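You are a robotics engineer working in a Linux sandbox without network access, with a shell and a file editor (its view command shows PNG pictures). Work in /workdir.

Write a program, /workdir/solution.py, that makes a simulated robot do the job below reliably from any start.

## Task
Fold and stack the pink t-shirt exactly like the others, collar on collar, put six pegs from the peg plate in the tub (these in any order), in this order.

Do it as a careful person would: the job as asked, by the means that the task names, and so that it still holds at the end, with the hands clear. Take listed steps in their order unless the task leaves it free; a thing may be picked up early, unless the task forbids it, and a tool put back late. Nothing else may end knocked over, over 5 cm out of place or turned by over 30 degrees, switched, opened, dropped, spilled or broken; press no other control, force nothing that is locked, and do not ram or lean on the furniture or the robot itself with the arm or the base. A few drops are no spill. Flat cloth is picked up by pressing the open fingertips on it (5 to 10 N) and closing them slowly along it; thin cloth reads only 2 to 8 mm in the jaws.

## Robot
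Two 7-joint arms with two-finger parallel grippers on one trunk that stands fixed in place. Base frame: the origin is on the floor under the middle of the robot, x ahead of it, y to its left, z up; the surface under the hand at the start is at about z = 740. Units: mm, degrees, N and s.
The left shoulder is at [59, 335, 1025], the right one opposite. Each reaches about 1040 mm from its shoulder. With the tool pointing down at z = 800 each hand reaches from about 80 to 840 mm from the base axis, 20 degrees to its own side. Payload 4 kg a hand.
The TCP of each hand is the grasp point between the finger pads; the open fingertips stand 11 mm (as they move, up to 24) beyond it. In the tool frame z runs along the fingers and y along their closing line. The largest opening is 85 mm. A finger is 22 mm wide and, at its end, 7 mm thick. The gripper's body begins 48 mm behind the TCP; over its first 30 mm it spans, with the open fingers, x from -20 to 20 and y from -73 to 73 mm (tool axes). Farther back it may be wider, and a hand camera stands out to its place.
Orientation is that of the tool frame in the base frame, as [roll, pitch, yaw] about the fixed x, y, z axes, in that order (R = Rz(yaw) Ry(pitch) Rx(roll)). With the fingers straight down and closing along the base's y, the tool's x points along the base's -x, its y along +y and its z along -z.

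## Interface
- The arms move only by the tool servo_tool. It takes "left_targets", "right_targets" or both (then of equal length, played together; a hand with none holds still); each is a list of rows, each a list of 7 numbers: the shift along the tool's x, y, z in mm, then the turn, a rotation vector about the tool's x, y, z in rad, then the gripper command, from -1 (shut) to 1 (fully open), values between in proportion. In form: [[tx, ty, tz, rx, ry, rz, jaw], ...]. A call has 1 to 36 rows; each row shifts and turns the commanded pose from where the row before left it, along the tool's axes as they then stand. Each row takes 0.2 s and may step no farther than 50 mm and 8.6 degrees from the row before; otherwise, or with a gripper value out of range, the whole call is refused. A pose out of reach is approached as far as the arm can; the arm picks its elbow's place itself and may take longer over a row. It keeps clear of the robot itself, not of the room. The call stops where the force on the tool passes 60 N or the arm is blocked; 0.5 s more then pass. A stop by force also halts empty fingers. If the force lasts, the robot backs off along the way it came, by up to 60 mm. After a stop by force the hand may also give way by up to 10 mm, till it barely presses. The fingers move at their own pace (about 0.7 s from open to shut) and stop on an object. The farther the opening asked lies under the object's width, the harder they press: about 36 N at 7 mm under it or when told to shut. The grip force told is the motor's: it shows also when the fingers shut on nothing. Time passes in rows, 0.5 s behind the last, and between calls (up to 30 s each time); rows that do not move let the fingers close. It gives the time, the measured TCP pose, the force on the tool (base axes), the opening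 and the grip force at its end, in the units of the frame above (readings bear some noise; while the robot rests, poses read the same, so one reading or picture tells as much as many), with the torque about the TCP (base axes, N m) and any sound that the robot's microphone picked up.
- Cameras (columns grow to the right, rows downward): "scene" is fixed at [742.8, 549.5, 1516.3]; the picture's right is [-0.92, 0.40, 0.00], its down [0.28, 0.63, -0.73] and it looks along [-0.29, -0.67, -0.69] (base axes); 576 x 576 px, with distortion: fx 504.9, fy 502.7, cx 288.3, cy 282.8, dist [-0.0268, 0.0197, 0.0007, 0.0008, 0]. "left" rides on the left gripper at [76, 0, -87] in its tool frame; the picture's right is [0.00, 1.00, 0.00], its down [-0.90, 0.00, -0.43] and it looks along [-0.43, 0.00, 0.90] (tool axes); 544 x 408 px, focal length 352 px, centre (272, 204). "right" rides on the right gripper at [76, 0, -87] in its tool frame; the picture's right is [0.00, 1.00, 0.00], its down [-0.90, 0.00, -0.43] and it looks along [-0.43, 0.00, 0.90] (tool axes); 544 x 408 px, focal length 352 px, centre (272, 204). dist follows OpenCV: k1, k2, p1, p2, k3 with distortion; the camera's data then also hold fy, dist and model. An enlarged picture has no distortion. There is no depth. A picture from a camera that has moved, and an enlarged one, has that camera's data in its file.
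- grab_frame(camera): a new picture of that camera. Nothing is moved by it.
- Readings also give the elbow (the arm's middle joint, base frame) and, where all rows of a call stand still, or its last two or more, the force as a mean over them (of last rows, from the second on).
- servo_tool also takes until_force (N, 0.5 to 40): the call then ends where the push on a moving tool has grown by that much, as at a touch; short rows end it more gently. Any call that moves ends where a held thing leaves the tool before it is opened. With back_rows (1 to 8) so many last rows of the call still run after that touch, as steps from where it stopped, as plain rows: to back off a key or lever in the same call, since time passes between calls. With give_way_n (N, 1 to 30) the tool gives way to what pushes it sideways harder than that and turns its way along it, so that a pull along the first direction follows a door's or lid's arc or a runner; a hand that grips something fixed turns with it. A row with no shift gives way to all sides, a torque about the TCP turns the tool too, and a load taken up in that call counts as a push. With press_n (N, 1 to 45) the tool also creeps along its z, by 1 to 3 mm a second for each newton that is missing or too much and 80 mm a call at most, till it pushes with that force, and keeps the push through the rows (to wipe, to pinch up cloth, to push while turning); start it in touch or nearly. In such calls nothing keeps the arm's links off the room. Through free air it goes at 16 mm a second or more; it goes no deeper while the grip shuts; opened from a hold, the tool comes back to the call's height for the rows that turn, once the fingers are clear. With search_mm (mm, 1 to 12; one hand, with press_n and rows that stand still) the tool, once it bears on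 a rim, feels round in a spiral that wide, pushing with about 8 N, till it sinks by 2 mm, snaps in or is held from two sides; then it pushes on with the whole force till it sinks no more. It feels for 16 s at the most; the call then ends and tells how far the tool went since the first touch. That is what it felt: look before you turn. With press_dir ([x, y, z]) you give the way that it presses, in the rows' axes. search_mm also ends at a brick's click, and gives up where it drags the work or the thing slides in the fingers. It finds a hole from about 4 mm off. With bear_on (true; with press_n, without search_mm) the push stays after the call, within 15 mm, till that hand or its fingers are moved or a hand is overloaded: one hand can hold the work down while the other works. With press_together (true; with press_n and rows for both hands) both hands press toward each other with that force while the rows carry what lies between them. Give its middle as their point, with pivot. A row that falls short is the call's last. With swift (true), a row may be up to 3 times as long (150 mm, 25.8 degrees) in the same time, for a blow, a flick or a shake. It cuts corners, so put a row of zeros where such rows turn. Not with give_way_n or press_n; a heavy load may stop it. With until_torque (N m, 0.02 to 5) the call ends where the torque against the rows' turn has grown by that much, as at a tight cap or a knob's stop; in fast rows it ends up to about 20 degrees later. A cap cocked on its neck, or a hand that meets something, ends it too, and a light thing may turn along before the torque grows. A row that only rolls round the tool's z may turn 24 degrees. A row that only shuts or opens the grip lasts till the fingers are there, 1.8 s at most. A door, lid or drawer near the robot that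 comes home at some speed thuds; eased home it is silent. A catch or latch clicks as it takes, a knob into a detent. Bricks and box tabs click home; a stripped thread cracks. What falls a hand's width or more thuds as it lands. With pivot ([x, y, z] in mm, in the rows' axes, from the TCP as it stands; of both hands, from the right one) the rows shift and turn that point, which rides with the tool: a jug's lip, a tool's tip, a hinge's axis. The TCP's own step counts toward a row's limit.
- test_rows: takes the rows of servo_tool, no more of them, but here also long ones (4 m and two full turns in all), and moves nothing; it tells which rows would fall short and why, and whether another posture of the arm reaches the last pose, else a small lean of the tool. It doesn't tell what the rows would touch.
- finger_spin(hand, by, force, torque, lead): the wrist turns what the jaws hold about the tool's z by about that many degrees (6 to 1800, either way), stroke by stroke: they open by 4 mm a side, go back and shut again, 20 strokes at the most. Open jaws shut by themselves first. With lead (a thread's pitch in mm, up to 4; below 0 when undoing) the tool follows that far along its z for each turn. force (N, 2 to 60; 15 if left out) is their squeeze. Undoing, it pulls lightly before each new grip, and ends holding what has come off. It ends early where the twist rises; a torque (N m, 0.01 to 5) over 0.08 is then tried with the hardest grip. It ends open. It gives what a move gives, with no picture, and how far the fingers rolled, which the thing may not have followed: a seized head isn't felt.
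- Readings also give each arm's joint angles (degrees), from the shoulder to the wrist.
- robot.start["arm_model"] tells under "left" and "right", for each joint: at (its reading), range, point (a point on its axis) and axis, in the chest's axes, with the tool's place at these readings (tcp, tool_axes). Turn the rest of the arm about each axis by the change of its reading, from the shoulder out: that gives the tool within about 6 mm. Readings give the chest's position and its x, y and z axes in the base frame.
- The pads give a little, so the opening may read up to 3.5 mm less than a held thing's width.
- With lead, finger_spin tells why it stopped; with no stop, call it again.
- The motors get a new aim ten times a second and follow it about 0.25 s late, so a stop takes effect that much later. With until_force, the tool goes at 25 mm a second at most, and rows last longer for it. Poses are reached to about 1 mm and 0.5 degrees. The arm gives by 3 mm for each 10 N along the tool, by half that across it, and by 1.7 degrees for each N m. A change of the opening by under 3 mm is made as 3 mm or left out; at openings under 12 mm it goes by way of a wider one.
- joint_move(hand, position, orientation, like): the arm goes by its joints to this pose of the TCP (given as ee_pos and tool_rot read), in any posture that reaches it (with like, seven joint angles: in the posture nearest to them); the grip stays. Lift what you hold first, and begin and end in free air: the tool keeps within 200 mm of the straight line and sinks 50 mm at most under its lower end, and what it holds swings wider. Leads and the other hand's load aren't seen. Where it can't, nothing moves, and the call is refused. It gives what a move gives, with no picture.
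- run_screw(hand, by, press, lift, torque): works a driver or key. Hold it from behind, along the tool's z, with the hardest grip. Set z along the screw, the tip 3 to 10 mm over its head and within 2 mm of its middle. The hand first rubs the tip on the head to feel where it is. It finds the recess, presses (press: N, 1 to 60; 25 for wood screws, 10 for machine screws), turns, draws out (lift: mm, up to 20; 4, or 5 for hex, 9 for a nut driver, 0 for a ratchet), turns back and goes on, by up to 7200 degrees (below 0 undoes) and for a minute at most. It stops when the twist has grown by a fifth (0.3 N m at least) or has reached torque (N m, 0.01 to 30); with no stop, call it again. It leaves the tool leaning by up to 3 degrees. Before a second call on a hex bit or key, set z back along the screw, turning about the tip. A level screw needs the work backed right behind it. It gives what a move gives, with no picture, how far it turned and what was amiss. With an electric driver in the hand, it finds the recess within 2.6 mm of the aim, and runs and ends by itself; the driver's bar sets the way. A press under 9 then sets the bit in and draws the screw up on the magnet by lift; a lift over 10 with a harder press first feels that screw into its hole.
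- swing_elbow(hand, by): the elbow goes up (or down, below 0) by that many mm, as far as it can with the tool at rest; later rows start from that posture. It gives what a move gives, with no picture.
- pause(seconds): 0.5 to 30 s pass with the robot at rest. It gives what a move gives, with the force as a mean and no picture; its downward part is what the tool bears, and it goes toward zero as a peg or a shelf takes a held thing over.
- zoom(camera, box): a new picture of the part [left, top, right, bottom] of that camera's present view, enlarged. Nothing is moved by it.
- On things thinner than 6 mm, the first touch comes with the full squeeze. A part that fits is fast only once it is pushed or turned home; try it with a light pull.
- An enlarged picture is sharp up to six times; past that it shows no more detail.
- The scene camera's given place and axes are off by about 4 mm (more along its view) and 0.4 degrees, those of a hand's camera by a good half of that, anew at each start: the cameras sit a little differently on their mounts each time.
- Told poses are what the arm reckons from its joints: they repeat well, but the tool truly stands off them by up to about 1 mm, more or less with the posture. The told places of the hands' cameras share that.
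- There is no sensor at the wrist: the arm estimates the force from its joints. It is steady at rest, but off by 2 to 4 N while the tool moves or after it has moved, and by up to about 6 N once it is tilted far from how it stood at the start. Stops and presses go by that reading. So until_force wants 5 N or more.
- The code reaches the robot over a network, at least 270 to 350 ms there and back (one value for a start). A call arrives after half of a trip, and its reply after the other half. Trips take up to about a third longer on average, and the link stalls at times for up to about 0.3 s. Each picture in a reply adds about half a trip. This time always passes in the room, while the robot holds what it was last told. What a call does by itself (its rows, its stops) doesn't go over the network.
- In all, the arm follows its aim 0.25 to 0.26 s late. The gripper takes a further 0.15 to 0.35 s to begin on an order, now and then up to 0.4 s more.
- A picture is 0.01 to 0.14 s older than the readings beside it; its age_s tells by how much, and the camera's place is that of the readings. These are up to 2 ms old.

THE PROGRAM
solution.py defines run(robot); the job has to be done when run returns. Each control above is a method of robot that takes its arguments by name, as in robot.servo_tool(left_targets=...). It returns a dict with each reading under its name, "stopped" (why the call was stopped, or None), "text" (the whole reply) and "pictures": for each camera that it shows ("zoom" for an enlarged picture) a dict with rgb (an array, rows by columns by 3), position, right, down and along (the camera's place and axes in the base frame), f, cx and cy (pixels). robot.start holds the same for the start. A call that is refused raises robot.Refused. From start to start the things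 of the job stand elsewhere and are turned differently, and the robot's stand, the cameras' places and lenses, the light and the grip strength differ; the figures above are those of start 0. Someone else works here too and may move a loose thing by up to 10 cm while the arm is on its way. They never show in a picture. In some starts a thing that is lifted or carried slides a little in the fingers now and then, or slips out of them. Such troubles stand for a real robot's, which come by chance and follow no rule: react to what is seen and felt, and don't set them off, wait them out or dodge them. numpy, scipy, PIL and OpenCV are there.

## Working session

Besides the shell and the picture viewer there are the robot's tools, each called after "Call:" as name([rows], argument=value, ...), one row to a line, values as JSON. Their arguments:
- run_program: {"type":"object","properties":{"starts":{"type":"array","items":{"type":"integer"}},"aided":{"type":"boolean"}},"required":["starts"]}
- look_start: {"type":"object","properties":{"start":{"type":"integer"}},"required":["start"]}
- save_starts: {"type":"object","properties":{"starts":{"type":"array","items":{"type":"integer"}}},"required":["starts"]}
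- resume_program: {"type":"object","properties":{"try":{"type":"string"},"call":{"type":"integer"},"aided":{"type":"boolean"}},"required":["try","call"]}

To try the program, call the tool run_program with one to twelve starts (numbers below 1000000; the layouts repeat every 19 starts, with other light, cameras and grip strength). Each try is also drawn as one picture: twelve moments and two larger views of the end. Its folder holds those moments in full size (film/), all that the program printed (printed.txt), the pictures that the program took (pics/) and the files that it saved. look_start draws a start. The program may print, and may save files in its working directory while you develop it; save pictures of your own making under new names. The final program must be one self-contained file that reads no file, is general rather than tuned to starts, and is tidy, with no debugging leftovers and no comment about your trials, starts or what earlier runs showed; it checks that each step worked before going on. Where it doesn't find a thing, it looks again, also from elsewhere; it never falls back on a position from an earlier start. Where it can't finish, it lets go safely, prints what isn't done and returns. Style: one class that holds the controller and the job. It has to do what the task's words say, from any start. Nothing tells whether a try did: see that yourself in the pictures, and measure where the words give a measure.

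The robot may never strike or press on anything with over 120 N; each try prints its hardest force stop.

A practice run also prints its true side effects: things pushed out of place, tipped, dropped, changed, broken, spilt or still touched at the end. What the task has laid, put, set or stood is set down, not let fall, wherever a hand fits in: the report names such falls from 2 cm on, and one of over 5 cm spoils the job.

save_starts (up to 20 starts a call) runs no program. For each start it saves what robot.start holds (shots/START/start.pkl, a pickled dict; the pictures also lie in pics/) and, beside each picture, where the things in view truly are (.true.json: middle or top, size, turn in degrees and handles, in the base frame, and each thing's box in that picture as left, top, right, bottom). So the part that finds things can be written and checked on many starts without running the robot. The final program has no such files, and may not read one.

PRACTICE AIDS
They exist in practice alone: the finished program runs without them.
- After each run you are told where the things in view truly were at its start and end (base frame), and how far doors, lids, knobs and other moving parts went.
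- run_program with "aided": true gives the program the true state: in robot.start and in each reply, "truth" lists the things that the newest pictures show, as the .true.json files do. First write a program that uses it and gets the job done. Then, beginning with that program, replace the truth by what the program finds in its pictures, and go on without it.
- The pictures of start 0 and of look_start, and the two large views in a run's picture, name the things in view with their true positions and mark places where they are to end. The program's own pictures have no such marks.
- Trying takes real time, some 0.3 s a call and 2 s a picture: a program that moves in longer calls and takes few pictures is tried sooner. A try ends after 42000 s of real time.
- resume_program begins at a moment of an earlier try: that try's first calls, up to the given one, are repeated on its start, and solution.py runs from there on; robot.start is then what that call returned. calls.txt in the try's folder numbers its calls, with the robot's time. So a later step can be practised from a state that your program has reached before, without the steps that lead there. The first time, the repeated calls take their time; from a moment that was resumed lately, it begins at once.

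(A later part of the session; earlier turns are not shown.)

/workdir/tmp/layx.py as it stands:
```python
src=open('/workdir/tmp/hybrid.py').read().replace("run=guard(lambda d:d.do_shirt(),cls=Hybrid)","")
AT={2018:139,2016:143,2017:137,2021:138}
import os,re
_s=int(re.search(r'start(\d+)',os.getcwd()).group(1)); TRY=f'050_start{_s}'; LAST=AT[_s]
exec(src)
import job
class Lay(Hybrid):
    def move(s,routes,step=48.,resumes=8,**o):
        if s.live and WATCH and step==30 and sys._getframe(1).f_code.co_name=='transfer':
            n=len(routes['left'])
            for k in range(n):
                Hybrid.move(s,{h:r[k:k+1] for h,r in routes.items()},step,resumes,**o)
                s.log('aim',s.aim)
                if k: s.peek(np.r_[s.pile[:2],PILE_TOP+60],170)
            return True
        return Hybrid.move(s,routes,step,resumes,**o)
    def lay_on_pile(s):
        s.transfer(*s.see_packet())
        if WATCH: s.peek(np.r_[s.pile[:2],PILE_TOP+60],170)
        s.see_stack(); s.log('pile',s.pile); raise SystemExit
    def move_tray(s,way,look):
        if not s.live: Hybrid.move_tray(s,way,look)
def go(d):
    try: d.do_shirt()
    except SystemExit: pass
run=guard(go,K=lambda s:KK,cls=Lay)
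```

```bash
cd /workdir; sed -n 420,700p src/d_job.py; cat src/a_head.py
```

```text
    def plan_tray(self, packet, size):
        """The tray's way to where both hands can lay the shirt on it: it slides, turns on the spot and slides on."""
        home = self.tray
        overhang = (self.cells[..., 0] > max(self.front - 130, 140)) & (self.cells[..., 0] < self.front + 30)
        free = self.table | overhang | (np.abs(local(home, self.cells)) < TRAY_HALF + 22).all(-1)
        # The fingers need some room at the fold.
        taken = (np.abs(local(packet, self.cells) - (0, 5)) < size / 2 + (0, 5)).all(-1)
        room = clearance(ndimage.binary_closing(free, iterations=4) & ~taken)
        spots = self.cells[::3, ::3][room[::3, ::3] > 90]
        spots = spots[local(packet, spots)[:, 0] < 120]
        parts = np.linspace(0, 1, 11)[1:, None, None]

        def crowding(frames):
            rims = place(frames[..., None, :], TRAY[::5])
            gap, jut = self.lookup(room, rims).min(-1), self.front - rims[..., 0].min(-1)
            return (4 * np.maximum(20 - gap, 0) + 0.7 * np.maximum(jut - 15, 0)
                    + 5 * np.maximum(self.front + 55 - frames[..., 0], 0))

        def stretch(frames, hand, u):
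            wrists = place(frames, (u, TRAY_HALF[1] + 60))
            reach, to_wall = norm(wrists - SHOULDER[hand][:2]), wrists[..., 1] - self.wall
            return np.maximum(285 - reach, 0) + 0.4 * np.maximum(reach - 700, 0) + 3 * np.maximum(90 - to_wall, 0)

        options = []
        for yaw in (-190, -180, -170, -160):
            ends = np.c_[spots, np.full(len(spots), yaw)]
            cost = crowding(ends) + 0.02 * norm(spots - home[:2]) + 0.4 * abs(yaw + 175)
            for hand, (v, most) in product(HANDS, ((148, 970), (-92, 920))):
                tips = place(ends, (SIDE[hand] * 66, v))
                reach = norm(tips - SHOULDER[hand][:2])
                cost += sum(weight * np.maximum(reach - most - over, 0)
                            for over, weight in ((-120, 0.15), (0, 1), (25, 10)))
                cost += 0.5 * np.maximum(240 - tips[:, 0], 0)
            for hand, u in product(HANDS, (-78, 78)):
                whole = [0, 0, 360 * (hand == "left")]
                total = cost + stretch(ends, hand, u)
                way = [home, np.c_[spots, np.full(len(spots), home[2])], ends + whole, ends[np.argmin(total)] + whole]
                legs = [(a + parts * (b - a), norm((b - a)[:, :2])) for a, b in zip(way, way[1:])]
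                detour = sum((crowding(frames) + stretch(frames, hand, u)).max(0) + 0.02 * length
                             for frames, length in legs)
                best = np.argmin(detour)
                options.append((total.min() + detour[best], [way[1][best], way[2][best], way[3]]))
        self.log("tray plans", sorted(option[0] for option in options)[:3])
        return min(options, key=lambda option: option[0])[1]

    @staticmethod
    def rim_poses(trays, grip, gap, inside):
        """Poses astride the rim at the tray's collar end, the inner finger so far inside it."""
        u, twist, *lean = grip
        height = max(0.5 - (gap + 7) * np.sin(np.radians(lean[1])), 3) + max(11 * np.sin(np.radians(abs(lean[0]))), 1.5)
        points = np.c_[place(trays, (u, TRAY_HALF[1] - inside)), np.full(len(trays), TABLE + height)]
        inner = (0, -np.sin(np.radians(twist)) * gap / 2, finger_length(gap))
        return poses_at(points, trays[:, 2] + twist, place(trays * [0, 0, 1], lean), gap, [inner])

    def tray_grip(self, way):
        """The tray's frames along a way, and the hand and the grip that take it along with the least effort."""
        trays = [self.tray]
        for goal in way:
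            change = goal - trays[-1]
            trays.extend(np.linspace(trays[-1], goal, 2 + int(max(norm(change[:2]) / 40, abs(change[2]) / 7)))[1:])
        trays = np.array(trays)

        def effort(hand, *grip):
            poses = self.rim_poses(trays, grip, 4, 4)
            twist = np.abs(poses[:, 3] - [outward(hand, pose) for pose in poses]).max()
            wall = np.maximum(self.wall + 75 - (poses[:, 1] - WRIST_TO_TCP * tool_axes(poses)[:, 1, 2]), 0)
            u, _, sideways, inward = grip
            over_pile = max(inward - 4 + np.sign(u) * sideways / 3, 0) if inward > 4 else 0
            return (3 * (strain(hand, poses) + wall).max() + 0.5 * abs(sideways) + 2 * (inward + 12) + 20 * over_pile
                    + 0.1 * twist + 5 * max(twist - 135, 0))

        grips = product(HANDS, (-78, 78), (-270, -90, 90, 270), range(-48, 49, 12), (-12, -4, 4, 8, 12))
        cost, hand, *grip = min((effort(*grip), *grip) for grip in grips)
        return cost, trays, hand, grip

    def move_tray(self, way, look):
        """Takes the tray through the frames of `way`: in one grip if a hand can, else in a new one for each leg."""
        for leg in [way] if self.tray_grip(way)[0] < 70 else [[goal] for goal in way]:
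            for near in (8, 22, 26, 30, 40):
                misses = [norm((goal - self.tray) * (1, 1, 2)) for goal in leg]
                if misses[-1] < near:
                    break
                try:
                    self.slide_tray(leg[np.argmin(misses):])
                except Mishap:
                    self.release()
                look()
            else:
                raise Mishap("the tray would not move")

    def slide_tray(self, way):
        """Takes the tray by its rim and slides it through the frames of `way`."""
        _, trays, hand, grip = self.tray_grip(way)
        self.log("tray", trays[0], *way, "grip", hand, grip)
        astride, held = self.rim_poses(trays[:1], grip, 26, 12)[0], self.rim_poses(trays, grip, 4, 4)
        held[:, 6] = 0
        self.alone(hand, self.raised(hand, astride, 160), astride)
        self.move({hand: [self.raised(hand, astride, 75), shifted(astride, (0, 0, 20))]})
        if not self.move({hand: astride}, 8, until_force=10) and self.aim[hand][2] > astride[2] + 3:
            self.move({hand: self.raised(hand, astride, 120)})
            raise Miss("the fingers did not get round the tray's rim")
        self.move({hand: [(astride + held[0]) / 2, held[0], held[0], held[0]]})
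        self.confirm_grip([hand])
        try:
            self.move({hand: list(held[1:])}, 25, resumes=0)
        finally:  # if the rim slips out on the way, the tray stays about where the hand stopped
            self.follow_tray(trays[np.argmin(norm(held[:, :4] - self.aim[hand][:4]))])
        astride = self.rim_poses(trays[-1:], grip, 20, 8)[0]
        self.move({hand: [astride, astride, (shifted(astride, (0, 0, 25)), 15), self.raised(hand, astride, 110)]})

    def follow_tray(self, tray):
        self.pile = np.r_[place(tray, local(self.tray, self.pile[:2])), self.pile[2] + tray[2] - self.tray[2]]
        self.tray = tray

    def transfer(self, packet, size):
        """Lifts the folded shirt by its fold and draws it over the collar end of the pile, which turns it face up."""
        turn = wrap(self.pile[2] - packet[2])
        twists = {hand: turn - outward(hand, self.pile) + outward(hand, packet) for hand in HANDS}
        self.tip_room = np.minimum(self.tip_room, (np.abs(local(self.tray, self.cells)) - TRAY_HALF).max(-1) + 6)
        # A pinch farther in from the fold would miss the lower layer.
        held = self.pinch_end(packet, twists, opening=46, bias=0, deepest=6, centred=True)
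        outline, line = local(packet, self.ring), held[:, 1].mean()
        shoulders = outline[outline[:, 1] < 0, 0]
        offsets = dict(zip(HANDS, held - ((shoulders.min() + shoulders.max()) / 4, line)))
        pinched = dict(self.aim)
        start = np.r_[place(packet, (0, line)), packet[2]]
        length = PILE_LENGTH + 1.5 * (size[1] - PACKET_LENGTH)  # a loose fold pulls out as it hangs
        end = np.r_[place(self.pile, (0, FOLD_GAIN + size[1] / 2 - line - length / 2)), packet[2] + turn]
        # The hanging collar strays to one side if it is off the middle or the fold is askew; the lay makes up for that.
        stray = 0.7 * local(packet, fit_collar(self.ring, self.frame))[0] - (held[0, 1] - held[1, 1]) - COLLAR_DRIFT
        aside = -np.clip(stray, -16, 16)
        self.log("transfer", held, "turn", turn, "stray", stray)

        def holding(hand, frame, z, trail):
            """The pose at a station: the frame between the hands, its height, and how far the fingers trail.

            The hand that grips nearer to the fold stands higher while the shirt hangs, and farther on once it lies."""
            u, nearer = offsets[hand]
            ahead, above = nearer * unit(90 - 90 * trail / STACK_LAY[-1][2])
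            lean = place(frame * [0, 0, 1], local(start * [0, 0, 1], pinched[hand][4:6]) + (0, trail))
            az = pinched[hand][3] + frame[2] - start[2]
            pose = self.pose(hand, np.r_[place(frame, (u, -ahead)), z + above], az, 0, lean, shun=[90 * SIDE[hand]])
            return shifted(pose, (0, 0, 11 * abs(tool_axes(pose)[2, 0])))

        def carry(stations):
            return {hand: [holding(hand, *station) for station in stations] for hand in HANDS}

        def along(frame, v):
            return np.r_[place(frame, (aside * np.clip(v / 150, 0, 1), v)), frame[2]]

        lift = [(along(start, -25), TABLE + 80, 0), (along(start, -90), TABLE + 230, 0)]
        across = np.linspace(along(start, -60), along(end, STACK_LAY[0][0]), 7)
        self.move(carry(lift), 40)
        if len(self.holders()) < 2:
            raise Undone("the folded shirt slipped out of a hand")
        self.move(carry([(frame, PILE_TOP + 245, 0) for frame in across]), 40)
        self.move(carry([(along(end, v), PILE_TOP + height, trail) for v, height, trail in STACK_LAY]), 30)
        self.log("laid", {hand: self.aim[hand][3:6] for hand in HANDS})
        self.leave_stack()

    def leave_stack(self):
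        self.let_go({hand: unit(heading(self.pile, (0.3 * SIDE[hand], -1))) for hand in HANDS}, 24, (8, 22))

    def draw_onto_pile(self):
        """If the shirt came to lie short of the pile's far edge, draws it there by its fold."""
        far = self.pile + (0, 0, 180)
        if self.ring is None or not 20 < PILE_LENGTH / 2 - local(far, self.ring)[:, 1].max() < 120:
            return
        held = self.pinch_end(far, dict.fromkeys(HANDS, 0), opening=46, bias=0, level=PILE_TOP)
        self.log("draw", held)
        routes = {}
        for hand, u in zip(HANDS, held[:, 0] - held[:, 0].mean()):
            end = np.r_[place(far, (u, PILE_LENGTH / 2 - 16 - FOLD_GAIN)), PILE_TOP + 20]
            routes[hand] = self.arc(hand, end, 0, self.aim[hand][4:6] + 25 * unit(self.pile[2]), 0.4, 4)
        self.move(routes, 20)
        self.leave_stack()
        self.see_stack()

    def see_stack(self):
        """Looks at the tray once the pink shirt should be on it."""
        for distance in (440, 620):
            point = np.r_[self.pile[:2], PILE_TOP]
            picture = self.view(self.best_hand(point), point, distance)
            self.ring = find_pink(picture, PILE_TOP + 18)
            for centre in [self.tray[:2]] + ([] if self.ring is None else [middle(self.ring)]):
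                tray = find_tray(picture, np.r_[centre, self.tray[2]])
                if tray is not None:
                    self.log("tray moved", tray - self.tray)
                    return self.follow_tray(tray)

    def lay_on_pile(self):
        """Lays the folded shirt on the pile, and looks how it lies then, even if the step broke off."""
        try:
            self.retry(lambda: self.transfer(*self.see_packet()), self.see_pile)
            self.see_stack()
            self.retry(self.draw_onto_pile, self.see_stack)
        except Mishap:
            self.release()
            self.see_stack()

    def lies_neatly(self, slack):
        """Whether the shirt's edges and collar are on those of the pile, with nothing sticking out."""
        if self.ring is None:
            return False
        outline = local(self.pile, self.ring)
        beyond = np.array([-outline.min(0), outline.max(0)]) - (PILE_WIDTH / 2, PILE_LENGTH / 2)
        self.log("stacked", self.pile, beyond)
        if np.abs(beyond).max() > EDGE_LIMIT + slack:
            return False
        collar = fit_collar(self.ring, np.r_[place(self.pile, (0, outline[:, 1].max())), self.pile[2] + 180])
        self.log("collar", local(self.pile, collar)[0], "tab", tab(outline))
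        return abs(local(self.pile, collar)[0]) < COLLAR_LIMIT + slack and tab(outline) < TAB_LIMIT + slack

    def take_off_pile(self):
        """If the shirt lies on the pile, lifts it off and lays it back where it was folded."""
        spots = place(self.pile, list(product(range(-60, 61, 20), range(-80, 81, 20))))
        depths = [-1 if self.ring is None else cv2.pointPolygonTest(self.ring.astype(np.float32), tuple(spot), True)
                  for spot in spots]
        if max(depths) < 10:
            return
        hand, spot = self.folder, spots[np.argmax(depths)]
        self.alone(hand, self.pose(hand, np.r_[spot, PILE_TOP + 200], 0), spot)
        self.pinch({hand: (spot, outward(hand, spot) + 90, 0)}, opening=46, bias=0, level=PILE_TOP)
        self.move({hand: [self.raised(hand, self.aim[hand], 290), self.pose(hand, self.spot(0, 170, 340))]}, 40)
        self.move({hand: [self.pose(hand, self.spot(0, v, height)) for v, height in ((170, 200), (90, 46))]})
        self.let_go({hand: np.zeros(2)}, opening=70)

    def stack(self, may_undo):
        """The pile stands out of one hand's reach and faces away, so its tray is fetched and put back afterwards."""
        self.see_pile()
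        home, tip_room, way = self.tray, self.tip_room, self.plan_tray(*self.see_packet())
        try:
            self.move_tray(way, self.see_pile)
            self.lay_on_pile()
            if may_undo and not self.lies_neatly(2):
                self.retry(self.take_off_pile, self.see_stack)
                raise Undone("the shirt does not lie neatly on the pile")
        except Mishap:
            self.release()
            self.see_stack()
            raise
        finally:
            self.tip_room = tip_room
            self.move_tray([way[1], way[0], home] if abs(self.tray[2] - home[2]) > 30 else [home], self.see_stack)
        if not self.lies_neatly(10):
            raise Mishap("the shirt does not lie neatly on the pile")

    def do_shirt(self):
        self.survey()
        self.retry(self.draw_out_heap, self.views.clear)
        self.see_shirt()
        self.lay_anew(self.spread, NEAR_CORNERS)
        for rounds_left in (2, 1, 0):
            try:
                self.flatten()
                self.fold()
                return self.stack(may_undo=rounds_left > 0)
            except Undone:
                if not rounds_left:
                    raise
                self.see_shirt()

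"""Folds the pink t-shirt, stacks it on the pile of folded shirts, then puts the six pegs in the tub.

The shirt is drawn out of its heap, spread by its sleeves, turned over by its hem so that it lies
flat on its front, folded in from both sides, folded in half, and laid on the pile collar up.
For that last step the pile's tray is slid within reach of both hands, and afterwards put back.
Lengths are in mm and angles in degrees, in the robot's base frame.
"""
import re
from contextlib import suppress
from itertools import chain, product

import cv2
import numpy as np
from scipy import ndimage
from scipy.optimize import least_squares
from scipy.spatial import cKDTree
from scipy.spatial.transform import Rotation

# The robot.
HANDS = ("left", "right")
SIDE, OTHER = {"left": 1, "right": -1}, {"left": "right", "right": "left"}
SHOULDER = {"left": np.array([59.0, 335.0, 1025.0]), "right": np.array([59.0, -335.0, 1025.0])}
UPPER_ARM, FOREARM, WRIST_TO_TCP, TCP_TO_TIP = 421.0, 314.0, 310.0, 24.2
# The bulk of a hand as balls (x, y, z, radius) in the tool frame.
HAND_BALLS = np.array([(80, 0, -90, 28), (0, 0, -80, 42), (0, 0, -180, 50), (0, 0, -310, 60),
                       (0, 42, -45, 24), (0, -42, -45, 24)])
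PINCH_REACH = 970.0  # how far from its shoulder a hand can pinch cloth on the table
EMPTY = 1.2  # shut jaws that read less than this hold nothing

# Heights and sizes of the things. Their places are taken from pictures.
TABLE = 740.0
HEAP_TOP = TABLE + 111
PILE_TOP, PILE_WIDTH, PILE_LENGTH = TABLE + 46, 189.0, 229.0
TRAY_HALF = np.array([112.5, 135.0])
TUB_FLOOR, TUB_RIM, TUB_RADIUS = TABLE + 4, TABLE + 75, 58.0
PEGS, PEG_FOOT, PEG_HEIGHT = 6, TABLE + 4, 16.0
PEG_GRIP, PEG_HELD = 11.0, 13.5  # the opening asked for a peg, and the least that is read with one in the jaws

# Half the outline of the flat shirt: u across from its middle, v down from the collar.
HALF_SHIRT = np.array([(0, 13), (51, 0), (62, 13), (135, 44), (247, 114), (198, 195),
                       (162, 185), (162, 437), (0, 437)], float)
SHIRT_LENGTH, SHIRT_WIDTH, SLEEVE_REACH = 437.0, 324.0, 240.0

# The folds.
CREASE = 91.0  # how far from the shirt's middle its sides are folded in
HEM_TAPER = 10.0  # how much farther in the hem is folded, so that it stays hidden under the shoulders
SLEEVE_PULL = 22.0  # how far a sleeve is drawn toward the collar, which keeps the side seam taut
HEM_STOP = 88.0  # how far short of the collar's edge the hands lay the hem
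HEM_DRIFT = 5.0  # how far the laid hem settles toward the side that was folded last
COLLAR_DRIFT = 3.0  # how far to that side the collar comes down on the pile
FOLD_GAIN = 13.0  # how far the fold moves on over the pile as the hands let go of it
PACKET_LENGTH = 222.0  # a shirt folded to this length comes to lie just as long as the pile
# How far a neat shirt may be off the pile's edges, its collar off the middle, and anything stick out of it.
EDGE_LIMIT, COLLAR_LIMIT, TAB_LIMIT = 25.0, 25.0, 15.0

# Directions in which the left and the right hand seek corners of the outline: out to their side, and toward the robot.
NEAR_CORNERS, SIDE_TIPS, SLEEVE_TIPS, FAR_CORNERS = ([way, way] for way in ((1, 0.55), (1, 0.2), (1, -0.2), (0.6, -1)))
CROSSED_CORNERS = [[(0.2, -1), (1, 0.55)], [(1, 0.55), (0.2, -1)]]

# Ways of two hands that lay hanging cloth: v, height, and how far the fingers lean toward the cloth.
SLEEVE_LAY = [(110, 420, 30), (45, 385, 45), (85, 305, 45), (240, 135, 25), (385, 40, 0), (415, 14, 0)]
SHORT_LAY = SLEEVE_LAY[:4] + [(320, 40, 0), (345, 14, 0)]  # keeps a bunched shirt well back from the table's edge
HEM_LAY = [(-15, 470, 30), (-15, 428, 45), (15, 408, 45), (28, 355, 45), (196, 156, 25), (378, 36, 0), (416, 8, 0)]
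STACK_LAY = [(250, 190, 0), (195, 172, 0), (100, 105, 17), (40, 52, 31), (0, 14, 35)]

# The grid on which the table is mapped.
MAP_ORIGIN, MAP_CELL, MAP_SHAPE = np.array([60.0, -1500.0]), 4.0, (290, 750)


class Mishap(Exception):
    """A step did not come out as it should."""


class Miss(Mishap):
    """A grip failed before anything was moved, so the step can simply be tried again."""


class Undone(Mishap):
    """The folding has gone wrong, so the shirt has to be spread again."""


# ---------------------------------------------------------------- plane geometry

def unit(degrees):
    return np.stack([np.cos(np.radians(degrees)), np.sin(np.radians(degrees))], -1)


def bearing(vector):
    return float(np.degrees(np.arctan2(vector[1], vector[0])))


def wrap(degrees, period=360.0):
    return (degrees + period / 2) % period - period / 2


def norm(vectors):
    return np.linalg.norm(vectors, axis=-1)


def place(frame, points):
    """A frame is (x, y, bearing of v); its points are (u, v), with u a quarter turn clockwise from v."""
    points = np.asarray(points, float)
    return frame[..., :2] + points[..., :1] * unit(frame[..., 2] - 90) + points[..., 1:] * unit(frame[..., 2])


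def local(frame, points):
    """The inverse of `place`."""
    return (np.asarray(points, float) - frame[:2]) @ unit(frame[2] - np.array([90, 0])).T


def heading(frame, way):
    return bearing(place(frame, way) - frame[:2])


def resample(ring, step):
    ring = np.vstack([ring, ring[:1]])
    way = np.r_[0, np.cumsum(norm(np.diff(ring, axis=0)))]
    at = np.arange(0, way[-1], step)
    return np.c_[np.interp(at, way, ring[:, 0]), np.interp(at, way, ring[:, 1])]


def area(ring):
    return cv2.contourArea(ring.astype(np.float32))


def middle(ring):
    moments = cv2.moments(ring.astype(np.float32))
    return np.array([moments["m10"], moments["m01"]]) / moments["m00"]


def box(ring):
    """The smallest rectangle round a ring: middle, width, length and bearing of the length."""
    centre, (a, b), angle = cv2.minAreaRect(ring.astype(np.float32))
    return np.array(centre), min(a, b), max(a, b), angle if a > b else angle + 90


def corner(ring, way, among=slice(None)):
    """The ring's farthest point along `way`, and the unit vector from there into the ring."""
    tip = ring[among][np.argmax(ring[among] @ way)]
    inward = ring[norm(ring - tip) < 35].mean(0) - tip
    return tip, inward / max(norm(inward), 1e-6)


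def register(model, ring, frame):
    """Moves the frame till its model points lie on the ring. Also gives each point's distance from it."""
    tree = cKDTree(ring)
    for scale in (15.0, 3.0):
        fit = least_squares(lambda d: tree.query(place(frame + d - 100, model))[0], np.full(3, 100.0),
                            loss="cauchy", f_scale=scale, diff_step=0.004, x_scale=[1, 1, 0.3], max_nfev=25)
        frame = frame + fit.x - 100
    return frame, tree.query(place(frame, model))[0]


SHIRT = resample(np.vstack([HALF_SHIRT, HALF_SHIRT[::-1] * [-1, 1]]), 8.0)
COLLAR = SHIRT[(np.abs(SHIRT[:, 0]) < 72) & (SHIRT[:, 1] < 40)]
TRAY = resample(np.array([(-1, -1), (1, -1), (1, 1), (-1, 1)]) * TRAY_HALF, 6.0)


def fit_shirt(ring):
    """The frame of a flat shirt with this outline, and the misfit of each point of its model."""
    tree = cKDTree(ring)
    frames = [np.r_[middle(ring) - middle(SHIRT)[1] * unit(turn), turn] for turn in range(0, 360, 10)]
    frames.sort(key=lambda frame: np.minimum(tree.query(place(frame, SHIRT))[0], 40).mean())
    return min((register(SHIRT, ring, frame) for frame in frames[:2]), key=lambda fit: np.minimum(fit[1], 40).mean())
```

```bash
cd /workdir; ls runs/055_start3006 runs/055_start3006/pics | head -120; sed -n 150,300p runs/055_start3006/calls.txt | tr '\n' ';'; cat tmp/hybrid.py | head -60; cat tmp/mkx.sh
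```

```text
runs/055_start3006:
calls.txt
film
film.png
pics
printed.txt
solution.py

runs/055_start3006/pics:
000_left.json
000_left.png
000_right.json
000_right.png
000_scene.json
000_scene.png
005_left.json
005_left.png
006_right.json
006_right.png
010_right.json
010_right.png
014_right.json
014_right.png
017_right.json
017_right.png
021_left.json
021_left.png
033_right.json
033_right.png
049_right.json
049_right.png
066_right.json
066_right.png
067_right.json
067_right.png
079_right.json
079_right.png
090_right.json
090_right.png
101_right.json
101_right.png
112_right.json
112_right.png
125_right.json
125_right.png
136_right.json
136_right.png
153_right.json
153_right.png
170_right.json
170_right.png
186_right.json
186_right.png
198_right.json
198_right.png
209_right.json
209_right.png
221_right.json
221_right.png
234_right.json
234_right.png
235_right.json
235_right.png
246_right.json
246_right.png
257_right.json
257_right.png
269_right.json
269_right.png
270_right.json
270_right.png
280_right.json
280_right.png
289_right.json
289_right.png
299_right.json
299_right.png
308_right.json
308_right.png
318_right.json
318_right.png
328_right.json
328_right.png
340_right.json
340_right.png
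353_right.json
353_right.png
364_right.json
364_right.png
374_right.json
374_right.png
386_right.json
386_right.png
387_right.json
387_right.png
398_right.json
398_right.png
408_right.json
408_right.png
420_right.json
420_right.png
421_right.json
421_right.png
433_right.json
433_right.png
443_right.json
443_right.png
452_right.json
452_right.png
462_right.json
462_right.png
150 441.2 s servo_tool;151 445.0 s servo_tool;152 447.6 s servo_tool;153 451.7 s servo_tool;154 453.9 s servo_tool;155 455.2 s servo_tool;156 459.3 s servo_tool;157 463.1 s joint_move;158 463.5 s grab_frame;159 470.2 s servo_tool;160 473.6 s servo_tool;161 476.3 s servo_tool;162 480.4 s servo_tool;163 482.2 s servo_tool;164 486.5 s servo_tool;165 488.7 s servo_tool;166 489.9 s servo_tool;167 495.0 s servo_tool;168 495.4 s grab_frame;169 500.7 s servo_tool;170 504.2 s servo_tool;171 506.9 s servo_tool;172 510.3 s servo_tool;173 512.0 s servo_tool;174 516.3 s servo_tool;175 518.5 s servo_tool;176 519.8 s servo_tool;177 524.2 s servo_tool;178 526.6 s joint_move;179 527.0 s grab_frame;180 531.7 s servo_tool;181 535.1 s servo_tool;182 538.3 s servo_tool;183 542.7 s servo_tool;184 544.0 s servo_tool;185 549.1 s servo_tool;186 551.2 s servo_tool;187 552.5 s servo_tool;188 559.0 s servo_tool;189 566.7 s joint_move;190 567.1 s grab_frame;191 567.8 s grab_frame;192 573.3 s servo_tool;193 576.6 s servo_tool;194 585.3 s servo_tool;195 588.1 s servo_tool;196 593.7 s servo_tool;197 596.7 s servo_tool;198 599.4 s servo_tool;199 600.5 s servo_tool;200 604.2 s servo_tool;201 604.6 s grab_frame;202 609.7 s servo_tool;203 613.1 s servo_tool;204 616.3 s servo_tool;205 619.5 s servo_tool;206 624.6 s servo_tool;207 629.0 s servo_tool;208 631.2 s servo_tool;209 632.6 s servo_tool;210 637.3 s servo_tool;211 637.6 s grab_frame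;212 642.2 s servo_tool;213 645.6 s servo_tool;214 648.8 s servo_tool;215 653.1 s servo_tool;216 654.3 s servo_tool;217 659.3 s servo_tool;218 662.1 s servo_tool;219 663.4 s servo_tool;220 668.9 s servo_tool;221 672.4 s joint_move;222 672.8 s grab_frame;223 673.5 s grab_frame;224 677.5 s servo_tool;225 680.8 s servo_tool;226 684.3 s servo_tool;227 689.1 s servo_tool;228 691.4 s servo_tool;229 692.6 s servo_tool;230 695.5 s servo_tool;231 700.3 s joint_move;232 700.6 s grab_frame;233 704.2 s servo_tool;234 707.5 s servo_tool;235 710.2 s servo_tool;236 713.9 s servo_tool;237 716.1 s servo_tool;238 718.2 s servo_tool;239 720.9 s servo_tool;240 724.8 s joint_move;241 725.2 s grab_frame;242 729.6 s servo_tool;243 733.0 s servo_tool;244 735.7 s servo_tool;245 740.6 s servo_tool;246 742.6 s servo_tool;247 744.0 s servo_tool;248 747.2 s servo_tool;249 749.6 s joint_move;250 750.0 s grab_frame;251 753.6 s servo_tool;252 756.9 s servo_tool;253 759.7 s servo_tool;254 763.4 s servo_tool;255 765.4 s servo_tool;256 766.8 s servo_tool;257 769.6 s servo_tool;258 772.9 s joint_move;259 773.2 s grab_frame;260 779.5 s servo_tool;261 782.8 s servo_tool;262 784.3 s servo_tool;263 785.4 s servo_tool;264 786.8 s servo_tool;265 790.1 s servo_tool;266 791.4 s servo_tool;267 797.0 s servo_tool;268 797.4 s grab_frame;269 803.3 s servo_tool;270 806.7 s servo_tool;271 808.3 s servo_tool;272 809.4 s servo_tool;273 811.0 s servo_tool;274 812.3 s servo_tool;275 815.8 s servo_tool;276 817.3 s servo_tool;277 822.2 s servo_tool;278 822.6 s grab_frame;279 829.7 s servo_tool;280 833.1 s servo_tool;281 836.4 s servo_tool;282 838.0 s pause;283 842.4 s servo_tool;284 843.4 s servo_tool;285 847.5 s servo_tool;286 849.7 s servo_tool;287 851.0 s servo_tool;288 856.2 s servo_tool;289 856.5 s grab_frame;290 862.7 s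 servo_tool;291 866.9 s servo_tool;292 870.0 s servo_tool;293 873.8 s servo_tool;294 875.9 s servo_tool;295 880.0 s servo_tool;296 882.3 s servo_tool;297 883.6 s servo_tool;298 888.1 s servo_tool;299 890.4 s joint_move;300 894.2 s joint_move;import sys; sys.path.insert(0,'/workdir')
from devjob import *
import glob
from vis import loadpic
class Hybrid(Dev):
    """replays the recorded pictures up to LAST, then goes on live"""
    live=False
    def __init__(s,robot):
        Dev.__init__(s,robot); s.real=s.now
        s.now=dict(pickle.load(open('/workdir/shots/0/start.pkl','rb')))
        for h in HANDS: s.now[h+'_opening']=4.; s.now[h+'_contact_force']=[0,0,0]
        s.fs=[f for f in sorted(glob.glob(f'/workdir/runs/{TRY}/pics/*.json')) if 'scene' not in f and '/000_' not in f and 'true' not in f and int(os.path.basename(f)[:3])<=LAST]
    def picture(s,hand):
        if s.live: return Dev.picture(s,hand)
        p=loadpic(s.fs.pop(0)[:-5])
        if not s.fs:
            s.live=True; s.now=s.real; s.log('LIVE',{h:s.aim[h]-s.measured(h,s.aim[h][3]) for h in HANDS})
        return {k:(np.array(v) if isinstance(v,list) else v) for k,v in p.items()}
    def move(s,routes,step=48.,resumes=8,**o):
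        if s.live: return Dev.move(s,routes,step,resumes,**o)
        for h,r in routes.items():
            g=r[-1] if isinstance(r,list) else r; s.aim[h]=np.array(g[0] if isinstance(g,tuple) else g)
        return True
    def swing(s,h,p):
        if s.live: return Dev.swing(s,h,p)
        s.aim[h][:6]=p[:6]
    def straighten(s,h):
        if s.live: Dev.straighten(s,h)
run=guard(lambda d:d.do_shirt(),cls=Hybrid)
# mkx.sh 'WATCH=..; KK={..}'
{ echo "$1"; cat /workdir/tmp/layx.py; } > /workdir/solution.py
```

```bash
cd /workdir; wc -l runs/055_start3006/calls.txt; grep -n "grab_frame\|pause" runs/055_start3006/calls.txt | awk '{print $1,$2,$4}' | cut -d: -f2 | tr '\n' ';'; echo; ls runs/055_start3006/pics | grep png | tr '\n' ' '; head -5 runs/055_start3006/calls.txt; cat runs/055_start3006/pics/112_right.json; cat tmp/seq7.py; cat tmp/step.py
```

```text
411 runs/055_start3006/calls.txt
3 18.1 grab_frame;4 18.9 grab_frame;7 23.1 grab_frame;10 28.6 grab_frame;13 32.9 grab_frame;16 38.1 grab_frame;24 66.0 grab_frame;35 103.4 grab_frame;46 142.6 grab_frame;47 143.3 grab_frame;56 169.9 grab_frame;65 193.3 grab_frame;74 219.1 grab_frame;83 245.0 grab_frame;94 276.4 grab_frame;104 302.8 grab_frame;118 344.0 grab_frame;122 356.4 pause;123 357.9 pause;124 359.5 pause;133 389.5 grab_frame;137 404.4 pause;138 406.0 pause;139 407.5 pause;147 429.9 grab_frame;158 463.5 grab_frame;168 495.4 grab_frame;179 527.0 grab_frame;190 567.1 grab_frame;191 567.8 grab_frame;201 604.6 grab_frame;211 637.6 grab_frame;222 672.8 grab_frame;223 673.5 grab_frame;232 700.6 grab_frame;241 725.2 grab_frame;250 750.0 grab_frame;259 773.2 grab_frame;268 797.4 grab_frame;278 822.6 grab_frame;282 838.0 pause;289 856.5 grab_frame;301 894.6 grab_frame;311 923.9 grab_frame;321 953.0 grab_frame;332 990.0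 grab_frame;333 990.7 grab_frame;343 1021.7 grab_frame;353 1054.8 grab_frame;364 1092.0 grab_frame;365 1092.6 grab_frame;377 1120.9 grab_frame;386 1144.5 grab_frame;395 1170.4 grab_frame;404 1194.7 grab_frame;
000_left.png 000_right.png 000_scene.png 005_left.png 006_right.png 010_right.png 014_right.png 017_right.png 021_left.png 033_right.png 049_right.png 066_right.png 067_right.png 079_right.png 090_right.png 101_right.png 112_right.png 125_right.png 136_right.png 153_right.png 170_right.png 186_right.png 198_right.png 209_right.png 221_right.png 234_right.png 235_right.png 246_right.png 257_right.png 269_right.png 270_right.png 280_right.png 289_right.png 299_right.png 308_right.png 318_right.png 328_right.png 340_right.png 353_right.png 364_right.png 374_right.png 386_right.png 387_right.png 398_right.png 408_right.png 420_right.png 421_right.png 433_right.png 443_right.png 452_right.png 462_right.png 1 8.7 s joint_move
2 17.7 s joint_move
3 18.1 s grab_frame
4 18.9 s grab_frame
5 20.3 s servo_tool
{"position": [402.8, -79.2, 1416.9], "right": [0.0027, -1.0, 0.0011], "down": [-0.9999, -0.0027, 0.0106], "along": [-0.0106, -0.0011, -0.9999], "f": 352.1, "cx": 272.0, "cy": 204.0, "age_s": 0.048}# collects the folding steps of final runs: tmp/seq_RUN.pkl
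import sys; sys.path.insert(0,'/workdir'); sys.path.insert(0,'/workdir/tmp')
from collar import *
class H(G):
    def __init__(s,r): G.__init__(s,r); s.seq=[]; s.on=False; s.logs=[]
    def log(s,*a): s.logs.append(a)
    def note(s,n): s.seq.append(dict(name=n,pic=s.lastpic,frame=s.frame.copy(),ring=s.ring,pins=[],pile=s.pile.copy(),logs=len(s.logs)))
    def fold(s): s.on=True; s.seq=[]; s.note('flat'); G.fold(s)
    def track(s,still): G.track(s,still); s.note('side')
    def see_packet(s):
        r=G.see_packet(s); s.note('packet'); s.seq[-1]['packet']=r; return r
    def pinch(s,grips,**k):
        G.pinch(s,grips,**k)
        if s.on: s.seq[-1]['pins']+=[(g[0],s.tip(h),s.aim[h].copy()) for h,g in grips.items()]
    def let_go(s,ways,*a,**k):
        if s.on: s.seq[-1].setdefault('ends',[]).extend((s.tip(h),s.aim[h].copy()) for h in ways)
        G.let_go(s,ways,*a,**k)
    def see_stack(s): G.see_stack(s); s.note('stack')
out={}
for st,r in runs(sys.argv[1]):
    j=H(r); j.old=False
    try: j.do_shirt()
    except (Stop,Mishap) as e: print(st,e)
    out[f'{sys.argv[1]}_{st}']=dict(seq=j.seq,logs=j.logs); print(st,[x['name'] for x in j.seq],flush=True)
pickle.dump(out,open(f'/workdir/tmp/seq_{sys.argv[1]}.pkl','wb'))
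import sys; sys.path.insert(0,'/workdir/tmp')
from sv import *
def step(o):
    levels=np.arange(o[:,1].min()+25,o[:,1].max()-55,4)
    sides=np.array([[(s*o[np.abs(o[:,1]-v)<3,0]).max() for v in levels] for s in (1,-1)])
    return (sides[:,:-4]-sides[:,4:]).max(1)
def wid(o,lo,hi):
    vs=np.arange(lo,hi,5); return np.array([np.median([(s*o[np.abs(o[:,1]-v)<3,0]).max() for v in vs]) for s in(1,-1)])
if __name__=='__main__':
    R=[]
    for k,q in Q.items():
        if sys.argv[1:] and k[:3] not in sys.argv[1:]: continue
        a,b,c=steps(q); o=local(a['frame'],a['ring']); st=[x for x in q['seq'] if x['name']=='stack'][0]
        f=local(c['pile'],c['ring']); top=f[:,1].max(); f0=local(st['pile'],st['ring'])
        cu=local(c['pile'],fit_collar(c['ring'],np.r_[place(c['pile'],(0,top)),c['pile'][2]+180]))[0]
        r=[*wid(o,60,130),*wid(o,200,240),*wid(o,390,420),wid(f,top-62,top-48).sum(),wid(f,f[:,1].min()+25,f[:,1].min()+55).sum(),step(f0).max(),step(f).max(),tab(f),cu]; R.append(r)
        print(k.ljust(11),'shoulder %3.0f %3.0f mid %3.0f %3.0f hem %3.0f %3.0f | stack shoulders %3.0f fold %3.0f step %2.0f %2.0f tab %2.0f collar %3.0f'%tuple(r))
    print(np.mean(R,0).round(),np.std(R,0).round(),sep='\n')
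    B=[]
    for k,q in Q.items():
        from vis import loadpic
        fs=[f for f in sorted(glob.glob(f'runs/{k[:3]}_start{k[4:]}/pics/*.json')) if 'scene' not in f and '/000_' not in f]
        for f in fs[14:17]:
            p=loadpic(f[:-5]); p={a:(np.array(v) if isinstance(v,list) else v) for a,v in p.items()}
            fr,whole=find_pile(p)
            if fr is not None and whole and p['position'][2]<1330:
                o=local(fr,outlines(p,colours(p)['cyan'],PILE_TOP-5)[0][0]); t=o[:,1].max(); B.append([wid(o,t-62,t-48).sum(),wid(o,o[:,1].min()+25,o[:,1].min()+55).sum()]); break
    print('blue shirt: shoulders, fold',np.median(B,0).round(),len(B))
```

```bash
cd /workdir; sed -n 83,120p runs/055_start3006/calls.txt | tr '\n' ';'; python3 - <<'E'
from PIL import Image, ImageDraw
import glob
fs=sorted(glob.glob('runs/055_start3006/pics/*_right.png'))
fs=[f for f in fs if int(f.split('/')[-1][:3])>=66]
W,H=326,245
im=Image.new('RGB',(W*6,H*7))
for i,f in enumerate(fs[:42]):
    p=Image.open(f).convert('RGB').resize((W,H)); ImageDraw.Draw(p).text((4,4),f.split('/')[-1][:3],fill='red'); im.paste(p,((i%6)*W,(i//6)*H))
im.save('tmp/v.png')
E
```

```text
83 245.0 s grab_frame;84 251.3 s servo_tool;85 254.7 s servo_tool;86 256.1 s servo_tool;87 257.2 s servo_tool;88 258.7 s servo_tool;89 259.9 s servo_tool;90 263.2 s servo_tool;91 264.6 s servo_tool;92 270.5 s servo_tool;93 276.0 s joint_move;94 276.4 s grab_frame;95 282.3 s servo_tool;96 285.8 s servo_tool;97 288.6 s servo_tool;98 289.7 s servo_tool;99 291.3 s servo_tool;100 292.7 s servo_tool;101 296.1 s servo_tool;102 297.5 s servo_tool;103 302.5 s servo_tool;104 302.8 s grab_frame;105 309.2 s servo_tool;106 312.6 s servo_tool;107 315.1 s servo_tool;108 316.1 s servo_tool;109 317.8 s servo_tool;110 320.1 s servo_tool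;111 324.3 s servo_tool;112 325.5 s servo_tool;113 330.0 s servo_tool;114 332.1 s servo_tool;115 333.4 s servo_tool;116 338.4 s servo_tool;117 343.6 s joint_move;118 344.0 s grab_frame;119 348.5 s servo_tool;120 351.9 s servo_tool;
```

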